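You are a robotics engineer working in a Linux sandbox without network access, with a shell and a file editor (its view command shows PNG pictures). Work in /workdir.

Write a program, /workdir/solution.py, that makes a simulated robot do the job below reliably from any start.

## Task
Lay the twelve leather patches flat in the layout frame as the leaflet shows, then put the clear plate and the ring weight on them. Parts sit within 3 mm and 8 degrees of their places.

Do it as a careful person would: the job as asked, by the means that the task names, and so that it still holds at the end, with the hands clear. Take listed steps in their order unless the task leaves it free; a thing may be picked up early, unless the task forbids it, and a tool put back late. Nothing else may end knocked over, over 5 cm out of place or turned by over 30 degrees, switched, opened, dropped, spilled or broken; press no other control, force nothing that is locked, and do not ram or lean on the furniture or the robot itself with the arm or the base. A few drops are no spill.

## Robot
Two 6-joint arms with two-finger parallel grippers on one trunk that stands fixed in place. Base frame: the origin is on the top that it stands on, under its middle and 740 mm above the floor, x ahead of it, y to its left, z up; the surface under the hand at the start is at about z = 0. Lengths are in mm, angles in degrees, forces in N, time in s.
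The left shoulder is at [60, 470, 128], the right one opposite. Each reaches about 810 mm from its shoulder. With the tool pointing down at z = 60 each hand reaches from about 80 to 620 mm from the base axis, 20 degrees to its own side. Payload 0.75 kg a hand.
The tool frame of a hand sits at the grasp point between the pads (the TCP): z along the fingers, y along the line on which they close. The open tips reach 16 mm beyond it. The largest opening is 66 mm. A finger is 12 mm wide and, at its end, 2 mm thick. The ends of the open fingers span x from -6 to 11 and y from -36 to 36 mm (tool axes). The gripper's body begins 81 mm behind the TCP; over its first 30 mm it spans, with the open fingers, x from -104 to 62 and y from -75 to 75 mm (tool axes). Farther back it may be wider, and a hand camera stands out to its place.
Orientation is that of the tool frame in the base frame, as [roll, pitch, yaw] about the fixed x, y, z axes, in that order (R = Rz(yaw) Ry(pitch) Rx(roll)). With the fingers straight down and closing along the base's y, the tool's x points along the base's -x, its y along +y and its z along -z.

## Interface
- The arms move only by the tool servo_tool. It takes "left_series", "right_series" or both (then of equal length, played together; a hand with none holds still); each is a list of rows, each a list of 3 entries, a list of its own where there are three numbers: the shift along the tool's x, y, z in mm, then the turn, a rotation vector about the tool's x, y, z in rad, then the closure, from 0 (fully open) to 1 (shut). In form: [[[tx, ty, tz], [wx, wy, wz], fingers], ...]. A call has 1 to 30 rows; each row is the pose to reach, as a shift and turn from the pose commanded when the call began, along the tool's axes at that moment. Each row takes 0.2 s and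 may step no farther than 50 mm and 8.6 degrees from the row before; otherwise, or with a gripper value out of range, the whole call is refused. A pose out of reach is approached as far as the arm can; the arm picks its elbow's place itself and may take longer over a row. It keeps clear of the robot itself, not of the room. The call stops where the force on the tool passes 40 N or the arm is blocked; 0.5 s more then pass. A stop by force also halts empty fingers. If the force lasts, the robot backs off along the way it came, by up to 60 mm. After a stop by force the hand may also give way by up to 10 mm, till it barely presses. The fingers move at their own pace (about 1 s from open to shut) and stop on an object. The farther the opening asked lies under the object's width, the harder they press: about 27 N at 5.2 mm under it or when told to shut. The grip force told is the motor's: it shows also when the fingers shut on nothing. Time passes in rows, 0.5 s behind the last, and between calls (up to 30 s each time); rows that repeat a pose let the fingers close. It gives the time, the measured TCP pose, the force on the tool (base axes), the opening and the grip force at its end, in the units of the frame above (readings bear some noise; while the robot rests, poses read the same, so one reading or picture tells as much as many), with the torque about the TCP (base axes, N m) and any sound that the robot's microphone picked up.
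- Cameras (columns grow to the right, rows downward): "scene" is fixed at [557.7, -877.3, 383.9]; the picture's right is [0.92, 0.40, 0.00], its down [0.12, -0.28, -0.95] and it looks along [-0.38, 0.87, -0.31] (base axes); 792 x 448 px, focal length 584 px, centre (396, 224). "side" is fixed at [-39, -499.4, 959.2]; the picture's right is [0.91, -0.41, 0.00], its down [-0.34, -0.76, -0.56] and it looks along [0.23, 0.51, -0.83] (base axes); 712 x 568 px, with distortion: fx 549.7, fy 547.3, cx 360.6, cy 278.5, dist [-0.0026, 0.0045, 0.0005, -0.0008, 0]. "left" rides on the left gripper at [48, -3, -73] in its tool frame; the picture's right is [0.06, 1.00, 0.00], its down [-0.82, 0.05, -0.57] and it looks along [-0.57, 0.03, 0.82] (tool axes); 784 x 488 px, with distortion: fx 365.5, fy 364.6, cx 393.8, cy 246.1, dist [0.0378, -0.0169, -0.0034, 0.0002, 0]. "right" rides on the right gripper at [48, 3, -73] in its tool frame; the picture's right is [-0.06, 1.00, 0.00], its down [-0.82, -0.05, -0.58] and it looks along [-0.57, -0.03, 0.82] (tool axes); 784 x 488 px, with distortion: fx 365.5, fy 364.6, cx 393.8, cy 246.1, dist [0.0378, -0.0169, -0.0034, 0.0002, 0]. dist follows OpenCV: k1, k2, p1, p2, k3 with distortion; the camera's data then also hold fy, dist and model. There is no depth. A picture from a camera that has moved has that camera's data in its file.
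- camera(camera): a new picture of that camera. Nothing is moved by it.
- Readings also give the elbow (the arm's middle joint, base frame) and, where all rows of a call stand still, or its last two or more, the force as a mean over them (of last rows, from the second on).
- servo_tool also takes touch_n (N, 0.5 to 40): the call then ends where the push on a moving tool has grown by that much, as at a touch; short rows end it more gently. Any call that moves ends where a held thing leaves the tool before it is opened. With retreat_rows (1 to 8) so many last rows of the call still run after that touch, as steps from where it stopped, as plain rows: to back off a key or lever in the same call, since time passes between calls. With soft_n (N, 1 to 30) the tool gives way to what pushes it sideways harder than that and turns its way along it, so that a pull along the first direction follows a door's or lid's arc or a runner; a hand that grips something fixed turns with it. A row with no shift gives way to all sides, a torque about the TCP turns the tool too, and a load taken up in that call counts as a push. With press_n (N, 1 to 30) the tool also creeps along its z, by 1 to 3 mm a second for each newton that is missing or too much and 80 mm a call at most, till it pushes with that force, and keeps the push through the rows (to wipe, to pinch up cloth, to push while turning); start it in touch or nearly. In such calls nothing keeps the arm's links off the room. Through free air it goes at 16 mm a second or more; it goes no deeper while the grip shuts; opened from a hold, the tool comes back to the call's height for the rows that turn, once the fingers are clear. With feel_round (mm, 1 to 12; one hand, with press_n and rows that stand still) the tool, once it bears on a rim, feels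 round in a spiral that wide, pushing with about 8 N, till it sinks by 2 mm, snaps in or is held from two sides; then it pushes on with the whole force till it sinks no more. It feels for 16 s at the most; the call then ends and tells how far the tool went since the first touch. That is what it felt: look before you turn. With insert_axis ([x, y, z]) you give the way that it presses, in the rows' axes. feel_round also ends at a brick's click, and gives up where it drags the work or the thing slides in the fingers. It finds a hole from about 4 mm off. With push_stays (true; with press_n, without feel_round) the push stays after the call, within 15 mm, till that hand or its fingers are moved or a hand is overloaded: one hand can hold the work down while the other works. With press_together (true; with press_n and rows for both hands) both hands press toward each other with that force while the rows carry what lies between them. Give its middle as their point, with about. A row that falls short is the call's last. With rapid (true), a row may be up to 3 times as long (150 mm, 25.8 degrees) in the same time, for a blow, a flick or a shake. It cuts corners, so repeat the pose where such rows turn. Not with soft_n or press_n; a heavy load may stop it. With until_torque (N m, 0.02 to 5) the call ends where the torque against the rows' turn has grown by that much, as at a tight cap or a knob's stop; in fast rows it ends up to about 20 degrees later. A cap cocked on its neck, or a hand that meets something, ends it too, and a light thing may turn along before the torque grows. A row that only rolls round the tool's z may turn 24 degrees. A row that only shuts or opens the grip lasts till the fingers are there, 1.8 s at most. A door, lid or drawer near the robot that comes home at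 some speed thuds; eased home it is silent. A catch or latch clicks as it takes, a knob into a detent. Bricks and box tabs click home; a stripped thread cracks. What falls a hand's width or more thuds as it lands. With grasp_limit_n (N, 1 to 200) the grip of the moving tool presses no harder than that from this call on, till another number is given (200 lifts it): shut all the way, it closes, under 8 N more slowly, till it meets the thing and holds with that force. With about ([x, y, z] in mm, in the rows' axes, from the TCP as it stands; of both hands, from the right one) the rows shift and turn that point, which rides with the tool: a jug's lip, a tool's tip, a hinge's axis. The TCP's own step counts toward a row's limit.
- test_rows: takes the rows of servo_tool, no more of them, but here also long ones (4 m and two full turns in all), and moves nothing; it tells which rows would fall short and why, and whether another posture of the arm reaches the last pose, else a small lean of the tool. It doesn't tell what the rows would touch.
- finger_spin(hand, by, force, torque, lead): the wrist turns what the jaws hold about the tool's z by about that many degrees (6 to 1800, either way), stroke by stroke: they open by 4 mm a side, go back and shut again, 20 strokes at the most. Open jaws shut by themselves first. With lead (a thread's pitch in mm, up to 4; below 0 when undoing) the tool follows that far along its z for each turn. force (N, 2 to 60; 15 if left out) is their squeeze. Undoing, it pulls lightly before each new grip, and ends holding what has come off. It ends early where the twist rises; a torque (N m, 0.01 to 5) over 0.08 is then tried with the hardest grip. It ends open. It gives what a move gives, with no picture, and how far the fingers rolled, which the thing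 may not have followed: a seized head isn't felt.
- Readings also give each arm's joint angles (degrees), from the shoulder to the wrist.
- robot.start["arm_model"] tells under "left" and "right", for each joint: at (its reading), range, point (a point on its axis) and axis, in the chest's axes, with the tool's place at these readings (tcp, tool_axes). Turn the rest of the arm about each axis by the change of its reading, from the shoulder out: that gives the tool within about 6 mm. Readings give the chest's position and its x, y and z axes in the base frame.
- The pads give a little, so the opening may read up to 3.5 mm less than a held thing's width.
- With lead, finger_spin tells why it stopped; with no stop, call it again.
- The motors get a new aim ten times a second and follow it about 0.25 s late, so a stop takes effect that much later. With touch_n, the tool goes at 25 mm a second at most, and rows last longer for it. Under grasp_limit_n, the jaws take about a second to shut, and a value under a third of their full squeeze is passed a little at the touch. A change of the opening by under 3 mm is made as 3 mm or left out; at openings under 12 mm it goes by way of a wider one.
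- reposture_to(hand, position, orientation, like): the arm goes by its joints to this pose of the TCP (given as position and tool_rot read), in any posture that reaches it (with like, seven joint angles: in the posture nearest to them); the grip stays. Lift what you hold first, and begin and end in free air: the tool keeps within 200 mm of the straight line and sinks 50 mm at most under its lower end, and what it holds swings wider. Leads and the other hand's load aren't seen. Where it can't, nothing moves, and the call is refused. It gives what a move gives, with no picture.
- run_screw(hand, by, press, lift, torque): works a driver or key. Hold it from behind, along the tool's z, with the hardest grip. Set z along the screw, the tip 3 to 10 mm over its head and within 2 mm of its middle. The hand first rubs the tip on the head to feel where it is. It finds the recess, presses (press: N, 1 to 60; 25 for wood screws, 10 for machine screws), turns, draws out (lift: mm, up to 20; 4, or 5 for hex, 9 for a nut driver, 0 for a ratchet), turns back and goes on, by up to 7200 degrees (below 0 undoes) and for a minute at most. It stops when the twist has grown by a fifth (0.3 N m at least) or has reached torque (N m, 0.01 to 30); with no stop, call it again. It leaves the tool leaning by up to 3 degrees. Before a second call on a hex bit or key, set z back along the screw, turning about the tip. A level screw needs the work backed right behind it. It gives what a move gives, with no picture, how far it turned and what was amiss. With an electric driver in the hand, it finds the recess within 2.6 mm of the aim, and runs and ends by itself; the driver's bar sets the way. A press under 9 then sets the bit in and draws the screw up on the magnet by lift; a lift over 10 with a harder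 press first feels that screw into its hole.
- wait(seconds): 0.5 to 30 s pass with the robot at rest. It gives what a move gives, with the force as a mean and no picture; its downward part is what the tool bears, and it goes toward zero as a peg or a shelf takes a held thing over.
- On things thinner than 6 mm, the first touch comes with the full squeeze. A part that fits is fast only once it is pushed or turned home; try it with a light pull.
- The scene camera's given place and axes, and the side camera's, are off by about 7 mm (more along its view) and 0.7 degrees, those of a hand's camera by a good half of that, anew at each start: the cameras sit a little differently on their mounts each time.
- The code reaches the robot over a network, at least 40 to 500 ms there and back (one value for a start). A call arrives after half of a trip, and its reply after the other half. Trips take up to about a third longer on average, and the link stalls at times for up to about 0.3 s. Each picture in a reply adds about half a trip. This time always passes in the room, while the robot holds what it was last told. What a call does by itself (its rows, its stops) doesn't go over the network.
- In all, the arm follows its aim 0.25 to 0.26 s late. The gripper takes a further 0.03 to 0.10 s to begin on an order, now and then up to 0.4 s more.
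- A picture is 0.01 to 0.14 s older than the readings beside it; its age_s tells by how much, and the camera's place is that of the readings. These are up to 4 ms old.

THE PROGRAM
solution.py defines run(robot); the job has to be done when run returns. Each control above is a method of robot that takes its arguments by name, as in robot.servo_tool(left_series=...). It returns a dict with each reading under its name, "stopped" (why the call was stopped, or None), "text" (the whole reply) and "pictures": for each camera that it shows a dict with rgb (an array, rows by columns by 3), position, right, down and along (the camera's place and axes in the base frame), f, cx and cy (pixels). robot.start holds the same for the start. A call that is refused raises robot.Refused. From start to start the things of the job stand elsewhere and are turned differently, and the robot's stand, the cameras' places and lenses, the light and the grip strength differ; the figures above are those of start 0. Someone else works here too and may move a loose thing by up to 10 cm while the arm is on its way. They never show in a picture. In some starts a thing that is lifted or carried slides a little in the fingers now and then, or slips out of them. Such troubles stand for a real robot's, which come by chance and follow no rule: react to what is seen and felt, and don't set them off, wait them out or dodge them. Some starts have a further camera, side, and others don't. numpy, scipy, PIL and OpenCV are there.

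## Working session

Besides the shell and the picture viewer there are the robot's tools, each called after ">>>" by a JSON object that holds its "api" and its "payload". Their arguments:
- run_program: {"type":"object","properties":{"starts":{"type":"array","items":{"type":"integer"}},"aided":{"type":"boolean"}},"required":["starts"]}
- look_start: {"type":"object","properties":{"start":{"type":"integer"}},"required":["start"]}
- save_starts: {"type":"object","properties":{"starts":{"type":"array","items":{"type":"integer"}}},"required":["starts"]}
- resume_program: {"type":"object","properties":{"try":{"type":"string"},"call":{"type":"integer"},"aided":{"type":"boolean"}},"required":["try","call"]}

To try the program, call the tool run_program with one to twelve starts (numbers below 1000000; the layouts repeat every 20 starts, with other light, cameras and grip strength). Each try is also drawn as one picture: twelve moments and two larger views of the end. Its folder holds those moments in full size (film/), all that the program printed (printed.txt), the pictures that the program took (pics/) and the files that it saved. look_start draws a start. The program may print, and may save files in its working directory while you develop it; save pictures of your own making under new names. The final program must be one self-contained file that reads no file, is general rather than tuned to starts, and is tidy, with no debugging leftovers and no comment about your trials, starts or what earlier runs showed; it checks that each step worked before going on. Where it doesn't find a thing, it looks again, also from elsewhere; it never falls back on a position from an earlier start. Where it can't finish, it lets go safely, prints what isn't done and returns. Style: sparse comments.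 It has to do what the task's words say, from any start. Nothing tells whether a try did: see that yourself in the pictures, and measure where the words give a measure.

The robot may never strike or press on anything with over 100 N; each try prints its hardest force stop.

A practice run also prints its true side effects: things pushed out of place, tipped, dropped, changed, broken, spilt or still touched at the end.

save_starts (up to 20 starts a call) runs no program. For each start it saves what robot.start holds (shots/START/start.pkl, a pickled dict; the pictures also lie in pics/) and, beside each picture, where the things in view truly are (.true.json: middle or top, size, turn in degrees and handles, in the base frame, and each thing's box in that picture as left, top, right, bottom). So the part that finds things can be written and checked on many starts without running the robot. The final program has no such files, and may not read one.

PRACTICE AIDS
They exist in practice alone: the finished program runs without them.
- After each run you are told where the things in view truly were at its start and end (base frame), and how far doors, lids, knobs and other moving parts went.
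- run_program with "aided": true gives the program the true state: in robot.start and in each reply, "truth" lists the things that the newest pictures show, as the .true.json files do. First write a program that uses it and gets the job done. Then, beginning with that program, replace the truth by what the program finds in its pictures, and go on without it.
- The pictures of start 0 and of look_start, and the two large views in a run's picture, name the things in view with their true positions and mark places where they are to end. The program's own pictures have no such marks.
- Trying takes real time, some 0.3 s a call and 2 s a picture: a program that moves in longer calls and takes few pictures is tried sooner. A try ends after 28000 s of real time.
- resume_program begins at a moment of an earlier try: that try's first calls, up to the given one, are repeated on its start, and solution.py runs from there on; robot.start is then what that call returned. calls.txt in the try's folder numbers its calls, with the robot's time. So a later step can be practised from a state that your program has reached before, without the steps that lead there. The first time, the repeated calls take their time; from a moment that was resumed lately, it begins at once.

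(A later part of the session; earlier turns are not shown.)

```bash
            self.release(arm, 10)
        else:
            self.set_down(arm)
        part.lost = True

    def bring(self, part):
        for _ in range(30):
            if part.rest is not None:
                return
            try:
                self.step(part)
            except Missing:
                raise
            except Trouble as trouble:
                print("again:", trouble)
                with suppress(Trouble):
                    self.recover(trouble)
        raise Missing("the %s could not be laid" % part.name)

    def review(self):
        """One look at all that is laid. Gives the parts that have to be seen to again."""
        x, y = self.frame.pose[:2, 3]
        arm = self.arms[int(y > 0)]
        self.use(arm)
        arm.closure = 0.
        self.travel(arm, arm.within_reach(hand_pose([x + 45, y, 125], 0, -12)))
        view = self.look(arm)
        frame = self.sight(view, self.frame)
        amiss = []
        for patch in self.patches:
            seen = track(view, patch, frame @ patch.rest, spread(.5, .3, .5, 1), (5, 3))
            if not patch.fits(seen) or norm((inv(frame) @ seen.pose - patch.rest)[:2, 3]) > 1.2:
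                amiss.append(patch)
        return amiss

    def work(self):
        for arm in self.arms:
            self.wake(arm)
        for arm in self.arms:
            self.calibrate(arm)
            self.survey(arm)
        for thing in (self.plate, self.ring):
            if thing.lost:
                self.find(thing)
        for patch in self.patches:
            self.bring(patch)
        for patch in self.review():
            self.estimate.put(patch, self.frame.pose @ patch.rest, spread(2, 1, 1, 3))
            patch.misfits = 0
            self.bring(patch)
        self.bring(self.plate)
        self.bring(self.ring)


def run(robot):
    job = Job(robot)
    try:
        job.work()
    except Trouble as trouble:
        print("stopped:", trouble)
    for arm in job.arms:
        with suppress(Trouble):
            if arm.load:
                job.let_go(arm)
            job.park(arm)
    undone = [part.name for part in job.parts if part.rest is None]
    print("not done: " + ", ".join(undone) if undone else "done")
E
rm src/40_job.py
python3 - <<'E'
s=open('/workdir/src/00_head.py').read()
s=s.replace('''    """A step did not work."""
''','''    """A step did not work."""


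class Unseen(Trouble):
    """The fingers do not hold their load as they should."""


class Missing(Trouble):
    """There is nothing left to try."""
''')
open('/workdir/src/00_head.py','w').write(s)
s=open('/workdir/src/10_things.py').read()
s=s.replace("    lost = True\n","    lost, misfits = True, 0\n")
open('/workdir/src/10_things.py','w').write(s)
s=open('/workdir/src/20_vision.py').read()
s=s.replace('def find_mount(pictures, arm):','def find_mount(picture, arm):').replace('View(dict(pictures[0], rgb=np.max([p["rgb"] for p in pictures], 0)), arm)','View(picture, arm)').replace('return shifted(arm.mount, shift), np.mean(abs(seen - J @ step) < .7)','return shifted(arm.mount, shift)')
open('/workdir/src/20_vision.py','w').write(s.rstrip('\n')+'\n\n\n')
E
cat tmp/fv.py; python3 -c "
import pickle; v=pickle.load(open('/workdir/tmp/v13.pkl','rb')); print(type(v), len(v), [k for k in (v[0] if isinstance(v,list) else v)][:20])"
```

```text
class FV(View):
    def __init__(s,d):
        s.__dict__.update({k:v for k,v in d.items() if k not in('cam','wood')}); s.cam=d['cam']
        class A: wood=d['wood']; tool=d['tool']
        s.arm=A
    camera=property(lambda s:s.cam)
def ortho(v,c,z,half,res=.25,T=np.eye(4)):
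    ax=np.arange(-half[0],half[0],res); ay=np.arange(-half[1],half[1],res)
    g=np.stack(np.meshgrid(ax+c[0],ay+c[1],[z],indexing='ij'),-1)[:,:,0]
    return cv2.remap(v.rgb,*np.moveaxis(v.project(carry(T,g)).astype(np.float32),-1,0),cv2.INTER_CUBIC)
<class 'tuple'> 2 [{'003': {'cam': array([[-1.57422410e-02,  9.22114166e-01,  3.86597525e-01,
         2.54854446e+02],
       [ 9.99739621e-01,  8.12824255e-03,  2.13218501e-02,
        -8.19218863e+00],
       [ 1.65188216e-02,  3.86832517e-01, -9.22002024e-01,
         2.65422835e+02],
       [ 0.00000000e+00,  0.00000000e+00,  0.00000000e+00,
         1.00000000e+00]]), 'tool': array([[-9.72948332e-01, -7.63042409e-02, -2.18057804e-01,
         2.85218961e+02],
       [-8.00331183e-02,  9.96757596e-01,  8.30631673e-03,
        -6.03429799e+00],
       [ 2.16716965e-01,  2.55334630e-02, -9.75900507e-01,
         1.74292778e+02],
       [ 0.00000000e+00,  0.00000000e+00,  0.00000000e+00,
         1.00000000e+00]]), 'rgb': array([[[0.85717505, 0.76140684, 0.6285831 ],
        [0.8612995 , 0.765081  , 0.62781507],
        [0.8698839 , 0.77584106, 0.63504845],
        ...,
        [1.1819829 , 1.0633818 , 0.82921004],
        [1.17436   , 1.0615749 , 0.82573825],
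        [1.178092  , 1.0676466 , 0.83049834]],

       [[0.8561631 , 0.7617284 , 0.62762684],
        [0.8567502 , 0.7626329 , 0.62449664],
        [0.86153644, 0.76966906, 0.62734765],
        ...,
        [1.1846168 , 1.0666183 , 0.83324164],
        [1.1812495 , 1.069823  , 0.83252776],
        [1.1828635 , 1.075796  , 0.83625025]],

       [[0.842985  , 0.75110024, 0.61352575],
        [0.8415675 , 0.7513769 , 0.6120682 ],
        [0.8453731 , 0.7582627 , 0.61625236],
        ...,
        [1.1918601 , 1.0725529 , 0.84031117],
        [1.1914506 , 1.0784974 , 0.84288955],
        [1.1890494 , 1.0815643 , 0.84433895]],

       ...,

       [[0.12220068, 0.11292756, 0.08833548],
        [0.1588519 , 0.15051752, 0.12232351],
        [0.19174756, 0.18212324, 0.15109777],
        ...,
        [0.22469099, 0.21987092, 0.18564515],
        [0.22359833, 0.22008735, 0.19067654],
        [0.21947145, 0.21822818, 0.18954729]],

       [[0.12279156, 0.11216522, 0.08729029],
        [0.16320613, 0.15282112, 0.12362508],
        [0.19899042, 0.18873356, 0.1581361 ],
        ...,
        [0.22050586, 0.21479046, 0.18072565],
        [0.21265483, 0.20806496, 0.17979646],
        [0.2090497 , 0.20668913, 0.1787742 ]],

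       [[0.12695165, 0.11587684, 0.08969835],
        [0.16922566, 0.15819049, 0.12893958],
        [0.20499614, 0.19431362, 0.16408736],
        ...,
        [0.21572138, 0.20823808, 0.17640361],
        [0.20361915, 0.19854262, 0.17033654],
        [0.20148242, 0.1990305 , 0.17021164]]],
      shape=(488, 784, 3), dtype=float32), 'free': array([[0, 0, 0, ..., 0, 0, 0],
       [0, 0, 0, ..., 0, 0, 0],
       [0, 0, 0, ..., 0, 0, 0],
       ...,
       [0, 0, 0, ..., 0, 0, 0],
       [0, 0, 0, ..., 0, 0, 0],
       [0, 0, 0, ..., 0, 0, 0]], shape=(488, 784), dtype=uint8), 'focal': array([365.5, 364.6]), 'centre': array([393.8, 246.1]), 'dist': array([ 0.0378, -0.0169, -0.0034,  0.0002,  0.    ]), 'wood': array([ 0.1145422, -0.2568475], dtype=float32), 'mount': array([[-6.07950455e-02, -8.14393643e-01, -5.77119533e-01,
         4.93477874e+01],
       [ 9.98150270e-01, -4.96158011e-02, -3.51327532e-02,
         2.74836107e+00],
       [-2.23570799e-05, -5.78187916e-01,  8.15903630e-01,
        -8.23855993e+01],
       [ 0.00000000e+00,  0.00000000e+00,  0.00000000e+00,
         1.00000000e+00]])}, '006': {'cam': array([[-1.79524791e-02,  8.20553484e-01,  5.71287745e-01,
         2.26462373e+02],
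       [ 9.99719763e-01,  2.35497629e-02, -2.40927953e-03,
         4.77832317e+01],
       [-1.54306337e-02,  5.71084397e-01, -8.20746311e-01,
         1.67679973e+02],
       [ 0.00000000e+00,  0.00000000e+00,  0.00000000e+00,
         1.00000000e+00]]), 'tool': array([[-9.96832230e-01, -7.90613314e-02, -8.64936870e-03,
         2.75255901e+02],
       [-7.88763097e-02,  9.96684333e-01, -1.99717070e-02,
         4.75559373e+01],
       [ 1.01996800e-02, -1.92262109e-02, -9.99763132e-01,
         8.49123010e+01],
       [ 0.00000000e+00,  0.00000000e+00,  0.00000000e+00,
         1.00000000e+00]]), 'rgb': array([[[1.1250155 , 1.0036346 , 0.7788697 ],
        [1.1156276 , 0.99722934, 0.76948106],
        [1.1080494 , 0.994284  , 0.7618716 ],
        ...,
        [1.1027272 , 0.96883345, 0.72716445],
        [1.0925038 , 0.96149015, 0.7144755 ],
        [1.0899392 , 0.96114665, 0.70917135]],

       [[1.1213074 , 0.99757737, 0.77624804],
        [1.1120766 , 0.99123234, 0.76698697],
        [1.1065638 , 0.99063367, 0.7614213 ],
        ...,
        [1.1002115 , 0.97288865, 0.7290403 ],
        [1.0904125 , 0.964738  , 0.72016615],
        [1.088153  , 0.96204674, 0.7155004 ]],

       [[1.111604  , 0.9907479 , 0.7692149 ],
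        [1.1041888 , 0.98344797, 0.7611647 ],
        [1.1023375 , 0.98409384, 0.7583807 ],
        ...,
        [1.0994368 , 0.978554  , 0.73288924],
        [1.0836557 , 0.96132755, 0.71991587],
        [1.0791925 , 0.9529819 , 0.7138089 ]],

       ...,

       [[0.10693412, 0.09981479, 0.06595679],
        [0.14768957, 0.13716403, 0.10290234],
        [0.18229903, 0.16883951, 0.13326873],
        ...,
        [0.2472861 , 0.23617223, 0.20722084],
        [0.25028867, 0.24594249, 0.21127385],
        [0.25344613, 0.250765  , 0.21467099]],

       [[0.10882825, 0.0989535 , 0.06940626],
        [0.15125701, 0.14059214, 0.10887431],
        [0.1903255 , 0.176458  , 0.14516337],
        ...,
        [0.24478745, 0.2330448 , 0.20745267],
        [0.2443624 , 0.23724797, 0.20560633],
        [0.24572967, 0.24000652, 0.20517506]],

       [[0.11204142, 0.09847201, 0.0708836 ],
        [0.15616924, 0.14226823, 0.11252126],
        [0.19556533, 0.17905213, 0.15182619],
        ...,
        [0.24356918, 0.23215479, 0.20540826],
        [0.2435055 , 0.23475131, 0.20115738],
        [0.24284427, 0.23577282, 0.19783096]]],
      shape=(488, 784, 3), dtype=float32), 'free': array([[0, 0, 0, ..., 0, 0, 0],
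       [0, 0, 0, ..., 0, 0, 0],
       [0, 0, 0, ..., 0, 0, 0],
       ...,
       [0, 0, 0, ..., 0, 0, 0],
       [0, 0, 0, ..., 0, 0, 0],
       [0, 0, 0, ..., 0, 0, 0]], shape=(488, 784), dtype=uint8), 'focal': array([365.5, 364.6]), 'centre': array([393.8, 246.1]), 'dist': array([ 0.0378, -0.0169, -0.0034,  0.0002,  0.    ]), 'wood': array([ 0.1145422, -0.2568475], dtype=float32), 'mount': array([[-6.07950455e-02, -8.14393643e-01, -5.77119533e-01,
         4.93477874e+01],
       [ 9.98150270e-01, -4.96158011e-02, -3.51327532e-02,
         2.74836107e+00],
       [-2.23570799e-05, -5.78187916e-01,  8.15903630e-01,
        -8.23855993e+01],
       [ 0.00000000e+00,  0.00000000e+00,  0.00000000e+00,
         1.00000000e+00]])}, '008': {'cam': array([[-7.20590610e-01,  5.72971765e-01,  3.90451698e-01,
         2.55807458e+02],
       [ 6.93320269e-01,  5.89351505e-01,  4.14694838e-01,
        -6.73136220e+01],
       [ 7.49513733e-03,  5.69533283e-01, -8.21934099e-01,
         1.83667357e+02],
       [ 0.00000000e+00,  0.00000000e+00,  0.00000000e+00,
         1.00000000e+00]]), 'tool': array([[-6.47899924e-01, -7.61661915e-01, -9.83944364e-03,
         2.88944651e+02],
       [-7.61649647e-01,  6.47963635e-01, -5.73964694e-03,
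        -3.17263078e+01],
       [ 1.07472722e-02,  3.77549196e-03, -9.99935119e-01,
         1.00801097e+02],
       [ 0.00000000e+00,  0.00000000e+00,  0.00000000e+00,
         1.00000000e+00]]), 'rgb': array([[[0.90578854, 0.81497735, 0.6423643 ],
        [0.90519947, 0.81298095, 0.6388479 ],
        [0.91358703, 0.8166069 , 0.640276  ],
        ...,
        [1.1728945 , 1.0693272 , 0.8442536 ],
        [1.1700888 , 1.0673703 , 0.84444886],
        [1.1652961 , 1.0580298 , 0.84003437]],

       [[0.90867037, 0.812498  , 0.64087075],
        [0.9076561 , 0.8111559 , 0.63800836],
        [0.91293985, 0.8151767 , 0.6390431 ],
        ...,
        [1.1683034 , 1.0673015 , 0.8401996 ],
        [1.1667671 , 1.0670582 , 0.8432712 ],
        [1.1645458 , 1.0600194 , 0.8426371 ]],

       [[0.91873884, 0.8200512 , 0.64549947],
        [0.9136789 , 0.8150721 , 0.6402703 ],
        [0.9130215 , 0.8127809 , 0.637333  ],
        ...,
        [1.163004  , 1.0635198 , 0.83584625],
        [1.1631703 , 1.0644904 , 0.8401255 ],
        [1.1622481 , 1.0614483 , 0.8409781 ]],

       ...,

       [[0.14483011, 0.12874165, 0.1078104 ],
        [0.19357513, 0.17860346, 0.15657125],
        [0.2340063 , 0.21735096, 0.1936137 ],
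        ...,
        [0.21060826, 0.19697525, 0.16356786],
        [0.21417399, 0.20431079, 0.16867602],
        [0.21815115, 0.20946775, 0.17191608]],

       [[0.14850695, 0.13625866, 0.11491998],
        [0.19602565, 0.1834289 , 0.16098982],
        [0.23548599, 0.21736582, 0.19420929],
        ...,
        [0.2114465 , 0.19477077, 0.16180828],
        [0.21809265, 0.20648043, 0.17181508],
        [0.22039807, 0.21207917, 0.17793837]],

       [[0.14545679, 0.13411327, 0.11151094],
        [0.19340658, 0.18089134, 0.15777999],
        [0.23513888, 0.21671888, 0.19338894],
        ...,
        [0.21560013, 0.20025267, 0.1667188 ],
        [0.21990015, 0.20809871, 0.17366484],
        [0.21902063, 0.21034507, 0.17750575]]],
      shape=(488, 784, 3), dtype=float32), 'free': array([[0, 0, 0, ..., 0, 0, 0],
       [0, 0, 0, ..., 0, 0, 0],
       [0, 0, 0, ..., 0, 0, 0],
       ...,
       [0, 0, 0, ..., 0, 0, 0],
       [0, 0, 0, ..., 0, 0, 0],
       [0, 0, 0, ..., 0, 0, 0]], shape=(488, 784), dtype=uint8), 'focal': array([365.5, 364.6]), 'centre': array([393.8, 246.1]), 'dist': array([ 0.0378, -0.0169, -0.0034,  0.0002,  0.    ]), 'wood': array([ 0.1145422, -0.2568475], dtype=float32), 'mount': array([[-6.07950455e-02, -8.14393643e-01, -5.77119533e-01,
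         4.93477874e+01],
       [ 9.98150270e-01, -4.96158011e-02, -3.51327532e-02,
         2.74836107e+00],
       [-2.23570799e-05, -5.78187916e-01,  8.15903630e-01,
        -8.23855993e+01],
       [ 0.00000000e+00,  0.00000000e+00,  0.00000000e+00,
         1.00000000e+00]])}, '011': {'cam': array([[ 3.36656060e-02,  8.99942309e-01,  4.34707335e-01,
         2.08661561e+02],
       [ 9.99431514e-01, -3.11019195e-02, -1.30122818e-02,
        -3.03258370e+02],
       [ 1.80992964e-03,  4.34898277e-01, -9.00477769e-01,
         2.54983412e+02],
       [ 0.00000000e+00,  0.00000000e+00,  0.00000000e+00,
         1.00000000e+00]]), 'tool': array([[-9.85711424e-01, -2.73571446e-02, -1.66206423e-01,
         2.43804339e+02],
       [-2.82480216e-02,  9.99596449e-01,  2.99803744e-03,
        -3.04106152e+02],
       [ 1.66057333e-01,  7.65020240e-03, -9.86086425e-01,
         1.65565214e+02],
       [ 0.00000000e+00,  0.00000000e+00,  0.00000000e+00,
         1.00000000e+00]]), 'rgb': array([[[1.0688975 , 1.0119972 , 0.84160423],
        [1.0650578 , 1.0025201 , 0.83204615],
        [1.0717794 , 1.001662  , 0.8249953 ],
        ...,
        [1.2629939 , 1.1496779 , 0.9023614 ],
        [1.2570907 , 1.1407726 , 0.8946198 ],
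        [1.2481242 , 1.1293422 , 0.88222   ]],

       [[1.0652454 , 1.0062233 , 0.839004  ],
        [1.0638238 , 1.0005178 , 0.8327152 ],
        [1.070511  , 1.0012127 , 0.8279945 ],
        ...,
        [1.2650578 , 1.1529478 , 0.90338945],
        [1.2573358 , 1.1417036 , 0.8951525 ],
        [1.2466861 , 1.1286097 , 0.88325584]],

       [[1.0731713 , 1.0122396 , 0.84673154],
        [1.0705317 , 1.0082396 , 0.84215146],
        [1.073128  , 1.0082486 , 0.8379309 ],
        ...,
        [1.2633528 , 1.1526905 , 0.9033326 ],
        [1.2601366 , 1.1463965 , 0.90039676],
        [1.2527745 , 1.137564  , 0.892583  ]],

       ...,

       [[0.11941551, 0.11188001, 0.08796775],
        [0.16175039, 0.15424158, 0.12765408],
        [0.20550065, 0.19371746, 0.16423553],
        ...,
        [0.23028721, 0.23179117, 0.20187545],
        [0.2311069 , 0.22856613, 0.19912115],
        [0.23032337, 0.22299847, 0.19547561]],

       [[0.12137583, 0.11996538, 0.09234355],
        [0.16115084, 0.16033377, 0.12892312],
        [0.20479919, 0.19922552, 0.16401637],
        ...,
        [0.22276993, 0.22522494, 0.19728485],
        [0.22600858, 0.22790118, 0.19855495],
        [0.22784917, 0.22578724, 0.1969986 ]],

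       [[0.11830429, 0.12074779, 0.09026096],
        [0.15781741, 0.15979186, 0.12602282],
        [0.20245337, 0.19905558, 0.16116957],
        ...,
        [0.219144  , 0.21950993, 0.19453503],
        [0.22290787, 0.22528052, 0.1988225 ],
        [0.2258694 , 0.22493137, 0.19774845]]],
      shape=(488, 784, 3), dtype=float32), 'free': array([[0, 0, 0, ..., 0, 0, 0],
       [0, 0, 0, ..., 0, 0, 0],
       [0, 0, 0, ..., 0, 0, 0],
       ...,
       [0, 0, 0, ..., 0, 0, 0],
       [0, 0, 0, ..., 0, 0, 0],
       [0, 0, 0, ..., 0, 0, 0]], shape=(488, 784), dtype=uint8), 'focal': array([365.5, 364.6]), 'centre': array([393.8, 246.1]), 'dist': array([ 0.0378, -0.0169, -0.0034,  0.0002,  0.    ]), 'wood': array([ 0.1145422, -0.2568475], dtype=float32), 'mount': array([[-6.07950455e-02, -8.14393643e-01, -5.77119533e-01,
         4.93477874e+01],
       [ 9.98150270e-01, -4.96158011e-02, -3.51327532e-02,
         2.74836107e+00],
       [-2.23570799e-05, -5.78187916e-01,  8.15903630e-01,
        -8.23855993e+01],
       [ 0.00000000e+00,  0.00000000e+00,  0.00000000e+00,
         1.00000000e+00]])}, '013': {'cam': array([[ 6.13435984e-02,  9.02349867e-01,  4.26616549e-01,
         2.90838885e+02],
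       [ 9.98114299e-01, -5.45185938e-02, -2.82058369e-02,
        -3.10550337e+02],
       [-2.19299881e-03,  4.27542326e-01, -9.03992672e-01,
         2.54712641e+02],
       [ 0.00000000e+00,  0.00000000e+00,  0.00000000e+00,
         1.00000000e+00]]), 'tool': array([[-9.84688994e-01,  3.99920691e-04, -1.74319892e-01,
         3.25193905e+02],
       [-3.29955739e-04,  9.99991301e-01,  4.15799360e-03,
        -3.12684577e+02],
       [ 1.74320039e-01,  4.15184838e-03, -9.84680296e-01,
         1.65010215e+02],
       [ 0.00000000e+00,  0.00000000e+00,  0.00000000e+00,
         1.00000000e+00]]), 'rgb': array([[[0.9540278 , 0.9093415 , 0.75093395],
        [0.9590606 , 0.91322476, 0.75705016],
        [0.96625507, 0.9216243 , 0.7647492 ],
        ...,
        [1.1951588 , 1.0659285 , 0.8115591 ],
        [1.1825563 , 1.0569948 , 0.80431575],
        [1.1796632 , 1.0528566 , 0.8035863 ]],

       [[0.9619741 , 0.91145164, 0.75774956],
        [0.96627367, 0.9153743 , 0.76044   ],
        [0.97436213, 0.92579615, 0.76806986],
        ...,
        [1.2005551 , 1.0755279 , 0.8231114 ],
        [1.1941527 , 1.0711926 , 0.8196935 ],
        [1.1945223 , 1.0693448 , 0.82068473]],
< truncated lines 344-1957 >
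..., 0.21886082, 0.19315656]],

       [[0.09335268, 0.08399379, 0.07438434],
        [0.16260734, 0.15299089, 0.13998786],
        [0.2108347 , 0.19882277, 0.18067187],
        ...,
        [0.23342355, 0.22592321, 0.20326348],
        [0.2326193 , 0.23072802, 0.20500128],
        [0.2309114 , 0.22588065, 0.20234983]],

       [[0.08812821, 0.08115751, 0.07138585],
        [0.16035105, 0.15038264, 0.13555211],
        [0.21073328, 0.1959845 , 0.17661452],
        ...,
        [0.2349383 , 0.23280412, 0.20680086],
        [0.23907639, 0.24026668, 0.21292482],
        [0.23980309, 0.2367355 , 0.21096757]]],
      shape=(488, 784, 3), dtype=float32), 'free': array([[0, 0, 0, ..., 0, 0, 0],
       [0, 0, 0, ..., 0, 0, 0],
       [0, 0, 0, ..., 0, 0, 0],
       ...,
       [0, 0, 0, ..., 0, 0, 0],
       [0, 0, 0, ..., 0, 0, 0],
       [0, 0, 0, ..., 0, 0, 0]], shape=(488, 784), dtype=uint8), 'focal': array([365.5, 364.6]), 'centre': array([393.8, 246.1]), 'dist': array([ 0.0378, -0.0169, -0.0034,  0.0002,  0.    ]), 'wood': array([ 0.12452962, -0.25594068], dtype=float32), 'mount': array([[ 6.23526355e-02, -8.17368811e-01, -5.72730632e-01,
         4.65820423e+01],
       [ 9.98044712e-01,  4.85642609e-02,  3.93480019e-02,
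        -1.09232095e+00],
       [-4.34758969e-03, -5.74064230e-01,  8.18798729e-01,
        -7.73107080e+01],
       [ 0.00000000e+00,  0.00000000e+00,  0.00000000e+00,
         1.00000000e+00]])}, '068': {'cam': array([[-5.50080426e-02,  8.15300136e-01,  5.76419815e-01,
         4.15457239e+02],
       [ 9.98462008e-01,  4.09204209e-02,  3.74050567e-02,
         2.36429886e+02],
       [ 6.90900638e-03,  5.77590865e-01, -8.16297163e-01,
         1.93919623e+02],
       [ 0.00000000e+00,  0.00000000e+00,  0.00000000e+00,
         1.00000000e+00]]), 'tool': array([[-9.99967280e-01,  6.71986268e-03,  4.50360783e-03,
         4.62630024e+02],
       [ 6.73730464e-03,  9.99969819e-01,  3.86897027e-03,
         2.37676267e+02],
       [-4.47747296e-03,  3.89918586e-03, -9.99982374e-01,
         1.16826598e+02],
       [ 0.00000000e+00,  0.00000000e+00,  0.00000000e+00,
         1.00000000e+00]]), 'rgb': array([[[1.1530479 , 1.0246493 , 0.81871295],
        [1.1522608 , 1.0264908 , 0.8208742 ],
        [1.1518137 , 1.0322189 , 0.82091045],
        ...,
        [0.7794197 , 0.71216923, 0.58459353],
        [0.77024615, 0.70622116, 0.57810867],
        [0.7708151 , 0.7053205 , 0.57765675]],

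       [[1.1518295 , 1.0267583 , 0.8157914 ],
        [1.1520712 , 1.028193  , 0.81858927],
        [1.1544687 , 1.0344775 , 0.8210895 ],
        ...,
        [0.7827921 , 0.7149841 , 0.5887974 ],
        [0.77396786, 0.7107548 , 0.5834554 ],
        [0.77524924, 0.7113824 , 0.58493197]],

       [[1.1560943 , 1.0334114 , 0.81276375],
        [1.1567639 , 1.0341289 , 0.8167516 ],
        [1.1579438 , 1.0371287 , 0.81946427],
        ...,
        [0.78537023, 0.7168272 , 0.59063953],
        [0.77838254, 0.71434873, 0.585942  ],
        [0.7788328 , 0.71515703, 0.58836335]],

       ...,

       [[0.09417351, 0.09328543, 0.08030941],
        [0.15220259, 0.14694965, 0.13128294],
        [0.18532124, 0.17840835, 0.1591105 ],
        ...,
        [0.20944187, 0.20350179, 0.18112649],
        [0.21026851, 0.20376636, 0.17670932],
        [0.21291077, 0.20490153, 0.17649353]],

       [[0.09132083, 0.08729906, 0.07519545],
        [0.15267828, 0.14520876, 0.13043523],
        [0.19290343, 0.18328184, 0.1632599 ],
        ...,
        [0.22043715, 0.21591315, 0.19396652],
        [0.213837  , 0.21305849, 0.18707699],
        [0.21183914, 0.21175139, 0.1838377 ]],

       [[0.08825379, 0.0810455 , 0.0727619 ],
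        [0.15186116, 0.14205012, 0.13159509],
        [0.19446465, 0.18491347, 0.16679282],
        ...,
        [0.22898015, 0.2234693 , 0.20157371],
        [0.22247852, 0.22250123, 0.19818872],
        [0.21865194, 0.22119223, 0.19534656]]],
      shape=(488, 784, 3), dtype=float32), 'free': array([[0, 0, 0, ..., 0, 0, 0],
       [0, 0, 0, ..., 0, 0, 0],
       [0, 0, 0, ..., 0, 0, 0],
       ...,
       [0, 0, 0, ..., 0, 0, 0],
       [0, 0, 0, ..., 0, 0, 0],
       [0, 0, 0, ..., 0, 0, 0]], shape=(488, 784), dtype=uint8), 'focal': array([365.5, 364.6]), 'centre': array([393.8, 246.1]), 'dist': array([ 0.0378, -0.0169, -0.0034,  0.0002,  0.    ]), 'wood': array([ 0.12452962, -0.25594068], dtype=float32), 'mount': array([[ 6.23526355e-02, -8.17368811e-01, -5.72730632e-01,
         4.65820423e+01],
       [ 9.98044712e-01,  4.85642609e-02,  3.93480019e-02,
        -1.09232095e+00],
       [-4.34758969e-03, -5.74064230e-01,  8.18798729e-01,
        -7.73107080e+01],
       [ 0.00000000e+00,  0.00000000e+00,  0.00000000e+00,
         1.00000000e+00]])}, '071': {'cam': array([[-6.07320532e-02,  8.14051234e-01,  5.77609043e-01,
         4.14367387e+02],
       [ 9.98148021e-01,  4.75096099e-02,  3.79916528e-02,
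         2.31221715e+02],
       [ 3.48517154e-03,  5.78846634e-01, -8.15428984e-01,
         1.47421047e+02],
       [ 0.00000000e+00,  0.00000000e+00,  0.00000000e+00,
         1.00000000e+00]]), 'tool': array([[-9.99980208e-01,  9.91333576e-04,  6.21302474e-03,
         4.61665696e+02],
       [ 9.94893353e-04,  9.99999343e-01,  5.69889449e-04,
         2.32481931e+02],
       [-6.21245571e-03,  5.76059467e-04, -9.99980537e-01,
         7.04051964e+01],
       [ 0.00000000e+00,  0.00000000e+00,  0.00000000e+00,
         1.00000000e+00]]), 'rgb': array([[[1.1460085 , 1.0157958 , 0.78534716],
        [1.1429551 , 1.014522  , 0.78309137],
        [1.1457044 , 1.0190386 , 0.78739303],
        ...,
        [0.82308155, 0.7638636 , 0.62912905],
        [0.8323733 , 0.7723009 , 0.63917506],
        [0.8380051 , 0.77832806, 0.6424958 ]],

       [[1.143145  , 1.0119758 , 0.78162265],
        [1.1419455 , 1.0126513 , 0.7805406 ],
        [1.1475439 , 1.0186735 , 0.786985  ],
        ...,
        [0.82362074, 0.7631747 , 0.6280201 ],
        [0.82850456, 0.7696925 , 0.63291377],
        [0.832239  , 0.77422553, 0.63574743]],

       [[1.1344026 , 1.0080839 , 0.77188396],
        [1.1350176 , 1.0092303 , 0.7735413 ],
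        [1.1392722 , 1.0114284 , 0.7802661 ],
        ...,
        [0.8233056 , 0.76361364, 0.62785375],
        [0.82431597, 0.76680094, 0.6290767 ],
        [0.8251226 , 0.7684148 , 0.6318361 ]],

       ...,

       [[0.0990082 , 0.09065083, 0.07862559],
        [0.15606983, 0.14597839, 0.13178502],
        [0.18897365, 0.17773479, 0.16019428],
        ...,
        [0.23428202, 0.22158411, 0.19686908],
        [0.2327294 , 0.21991083, 0.19774078],
        [0.23353735, 0.22001903, 0.19864039]],

       [[0.09936042, 0.09187087, 0.08173675],
        [0.15784767, 0.14767045, 0.13514479],
        [0.19245155, 0.18165426, 0.16420485],
        ...,
        [0.23621911, 0.2236747 , 0.19830738],
        [0.23899883, 0.22763933, 0.20541103],
        [0.24059433, 0.22983569, 0.20846446]],

       [[0.09929875, 0.09211075, 0.08077674],
        [0.15918821, 0.14789976, 0.13515228],
        [0.19315182, 0.1807066 , 0.16227083],
        ...,
        [0.23880304, 0.2246508 , 0.20050633],
        [0.24477842, 0.23346755, 0.2116352 ],
        [0.24705471, 0.2379605 , 0.21662576]]],
      shape=(488, 784, 3), dtype=float32), 'free': array([[0, 0, 0, ..., 0, 0, 0],
       [0, 0, 0, ..., 0, 0, 0],
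       [0, 0, 0, ..., 0, 0, 0],
       ...,
       [0, 0, 0, ..., 0, 0, 0],
       [0, 0, 0, ..., 0, 0, 0],
       [0, 0, 0, ..., 0, 0, 0]], shape=(488, 784), dtype=uint8), 'focal': array([365.5, 364.6]), 'centre': array([393.8, 246.1]), 'dist': array([ 0.0378, -0.0169, -0.0034,  0.0002,  0.    ]), 'wood': array([ 0.12452962, -0.25594068], dtype=float32), 'mount': array([[ 6.23526355e-02, -8.17368811e-01, -5.72730632e-01,
         4.65820423e+01],
       [ 9.98044712e-01,  4.85642609e-02,  3.93480019e-02,
        -1.09232095e+00],
       [-4.34758969e-03, -5.74064230e-01,  8.18798729e-01,
        -7.73107080e+01],
       [ 0.00000000e+00,  0.00000000e+00,  0.00000000e+00,
         1.00000000e+00]])}, '073': {'cam': array([[ 8.33262686e-01,  4.51213467e-01,  3.19499145e-01,
         4.34481255e+02],
       [ 5.52866554e-01, -6.83629119e-01, -4.76434466e-01,
         2.69424192e+02],
       [ 3.44527184e-03,  5.73635454e-01, -8.19103471e-01,
         1.36277300e+02],
       [ 0.00000000e+00,  0.00000000e+00,  0.00000000e+00,
         1.00000000e+00]]), 'tool': array([[-5.00402032e-01,  8.65793165e-01,  4.88780427e-05,
         4.59005957e+02],
       [ 8.65793153e-01,  5.00402014e-01,  2.00670638e-04,
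         2.29537171e+02],
       [ 1.49280595e-04,  1.42734270e-04, -9.99999979e-01,
         5.89615572e+01],
       [ 0.00000000e+00,  0.00000000e+00,  0.00000000e+00,
         1.00000000e+00]]), 'rgb': array([[[0.316464  , 0.2647897 , 0.18320538],
        [0.32052392, 0.26725793, 0.18928875],
        [0.32987267, 0.27539897, 0.19576997],
        ...,
        [0.90177983, 0.7995702 , 0.58954734],
        [0.89390206, 0.7901046 , 0.584696  ],
        [0.89237803, 0.79056686, 0.58648306]],

       [[0.304022  , 0.25597805, 0.17559993],
        [0.30867943, 0.25681123, 0.17986086],
        [0.32026204, 0.26386076, 0.18641025],
        ...,
        [0.9019308 , 0.800184  , 0.59091675],
        [0.8957816 , 0.7928445 , 0.58634466],
        [0.89554435, 0.79329056, 0.58790636]],

       [[0.27919585, 0.23572041, 0.15667014],
        [0.2837191 , 0.2350409 , 0.1576613 ],
        [0.29533356, 0.23989111, 0.16428062],
        ...,
        [0.90423095, 0.80111897, 0.5916679 ],
        [0.89931506, 0.79474837, 0.58834064],
        [0.8995585 , 0.7928146 , 0.5885768 ]],

       ...,

       [[0.09312025, 0.08482726, 0.07375346],
        [0.14672121, 0.13549404, 0.1227821 ],
        [0.17501551, 0.16157097, 0.1480044 ],
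        ...,
        [0.19974698, 0.18230979, 0.15077768],
        [0.20684715, 0.18558714, 0.15654388],
        [0.20946051, 0.18411726, 0.15632874]],

       [[0.08793601, 0.07982232, 0.06864934],
        [0.14222589, 0.13259022, 0.11923904],
        [0.17242022, 0.16425051, 0.14898495],
        ...,
        [0.19782606, 0.177046  , 0.14729053],
        [0.20253313, 0.18005227, 0.15361315],
        [0.20588507, 0.18176265, 0.1565993 ]],

       [[0.08671565, 0.08065415, 0.06656058],
        [0.14211206, 0.13579041, 0.11989913],
        [0.1736952 , 0.16843447, 0.15193388],
        ...,
        [0.20114909, 0.17721964, 0.14927422],
        [0.20490748, 0.18041752, 0.1575264 ],
        [0.20653242, 0.18154874, 0.16034131]]],
      shape=(488, 784, 3), dtype=float32), 'free': array([[0, 0, 0, ..., 0, 0, 0],
       [0, 0, 0, ..., 0, 0, 0],
       [0, 0, 0, ..., 0, 0, 0],
       ...,
       [0, 0, 0, ..., 0, 0, 0],
       [0, 0, 0, ..., 0, 0, 0],
       [0, 0, 0, ..., 0, 0, 0]], shape=(488, 784), dtype=uint8), 'focal': array([365.5, 364.6]), 'centre': array([393.8, 246.1]), 'dist': array([ 0.0378, -0.0169, -0.0034,  0.0002,  0.    ]), 'wood': array([ 0.12452962, -0.25594068], dtype=float32), 'mount': array([[ 6.23526355e-02, -8.17368811e-01, -5.72730632e-01,
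         4.65820423e+01],
       [ 9.98044712e-01,  4.85642609e-02,  3.93480019e-02,
        -1.09232095e+00],
       [-4.34758969e-03, -5.74064230e-01,  8.18798729e-01,
        -7.73107080e+01],
       [ 0.00000000e+00,  0.00000000e+00,  0.00000000e+00,
         1.00000000e+00]])}, '076': {'cam': array([[-4.93054697e-02,  8.20571335e-01,  5.69413430e-01,
         4.13724080e+02],
       [ 9.98759500e-01,  3.65345785e-02,  3.38331998e-02,
         2.33136629e+02],
       [ 6.95927425e-03,  5.70375235e-01, -8.21354771e-01,
         1.88089683e+02],
       [ 0.00000000e+00,  0.00000000e+00,  0.00000000e+00,
         1.00000000e+00]]), 'tool': array([[-9.99913953e-01,  1.24010782e-02, -4.27792091e-03,
         4.60222651e+02],
       [ 1.23863214e-02,  9.99917304e-01,  3.45893541e-03,
         2.34086771e+02],
       [ 4.32046167e-03,  3.40565008e-03, -9.99984867e-01,
         1.10583944e+02],
       [ 0.00000000e+00,  0.00000000e+00,  0.00000000e+00,
         1.00000000e+00]]), 'rgb': array([[[1.1520275 , 1.0286089 , 0.8075146 ],
        [1.1499336 , 1.0224109 , 0.8030258 ],
        [1.1404701 , 1.014874  , 0.7943611 ],
        ...,
        [0.79399645, 0.7208065 , 0.59441   ],
        [0.7993472 , 0.72518265, 0.5993211 ],
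        [0.8005709 , 0.7252618 , 0.59991115]],

       [[1.14615   , 1.0246078 , 0.80115217],
        [1.146126  , 1.0207647 , 0.79834086],
        [1.1388664 , 1.0137962 , 0.7914236 ],
        ...,
        [0.7933592 , 0.7234363 , 0.5993627 ],
        [0.7963722 , 0.7262195 , 0.6009896 ],
        [0.7977006 , 0.7274758 , 0.6017947 ]],

       [[1.1383408 , 1.0191759 , 0.7924068 ],
        [1.1401045 , 1.0164664 , 0.7909481 ],
        [1.1379461 , 1.0106305 , 0.78639126],
        ...,
        [0.79805505, 0.7272515 , 0.6105046 ],
        [0.7955262 , 0.7254178 , 0.60653687],
        [0.79707104, 0.72720945, 0.606748  ]],

       ...,

       [[0.09541547, 0.08617256, 0.07480042],
        [0.1501323 , 0.14044952, 0.1277552 ],
        [0.18269502, 0.1726346 , 0.15639606],
        ...,
        [0.22171076, 0.21440428, 0.19234155],
        [0.2202946 , 0.21356328, 0.19177064],
        [0.21931395, 0.21127896, 0.19001955]],

       [[0.0921651 , 0.08519921, 0.06946287],
        [0.1515247 , 0.14353919, 0.12566459],
        [0.18924877, 0.18001707, 0.15669033],
        ...,
        [0.21904542, 0.21211492, 0.19021235],
        [0.21783845, 0.21151488, 0.19031374],
        [0.21763624, 0.20885044, 0.19014384]],

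       [[0.08799662, 0.08455527, 0.06760997],
        [0.14866097, 0.14489356, 0.12517907],
        [0.18916355, 0.18443461, 0.15717575],
        ...,
        [0.21639052, 0.20952645, 0.18777023],
        [0.21775538, 0.21361293, 0.19218782],
        [0.22032371, 0.21517582, 0.19542123]]],
      shape=(488, 784, 3), dtype=float32), 'free': array([[0, 0, 0, ..., 0, 0, 0],
       [0, 0, 0, ..., 0, 0, 0],
       [0, 0, 0, ..., 0, 0, 0],
       ...,
       [0, 0, 0, ..., 0, 0, 0],
       [0, 0, 0, ..., 0, 0, 0],
       [0, 0, 0, ..., 0, 0, 0]], shape=(488, 784), dtype=uint8), 'focal': array([365.5, 364.6]), 'centre': array([393.8, 246.1]), 'dist': array([ 0.0378, -0.0169, -0.0034,  0.0002,  0.    ]), 'wood': array([ 0.12452962, -0.25594068], dtype=float32), 'mount': array([[ 6.23526355e-02, -8.17368811e-01, -5.72730632e-01,
         4.65820423e+01],
       [ 9.98044712e-01,  4.85642609e-02,  3.93480019e-02,
        -1.09232095e+00],
       [-4.34758969e-03, -5.74064230e-01,  8.18798729e-01,
        -7.73107080e+01],
       [ 0.00000000e+00,  0.00000000e+00,  0.00000000e+00,
         1.00000000e+00]])}}, array([[ 9.99877265e-01,  1.56564141e-02,  5.76280742e-04,
         2.83402392e+02],
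       [-1.56568385e-02,  9.99877151e-01,  7.39562921e-04,
         7.53814709e+01],
       [-5.64631043e-04, -7.48494885e-04,  9.99999560e-01,
        -4.94642840e-02],
       [ 0.00000000e+00,  0.00000000e+00,  0.00000000e+00,
         1.00000000e+00]])]
```

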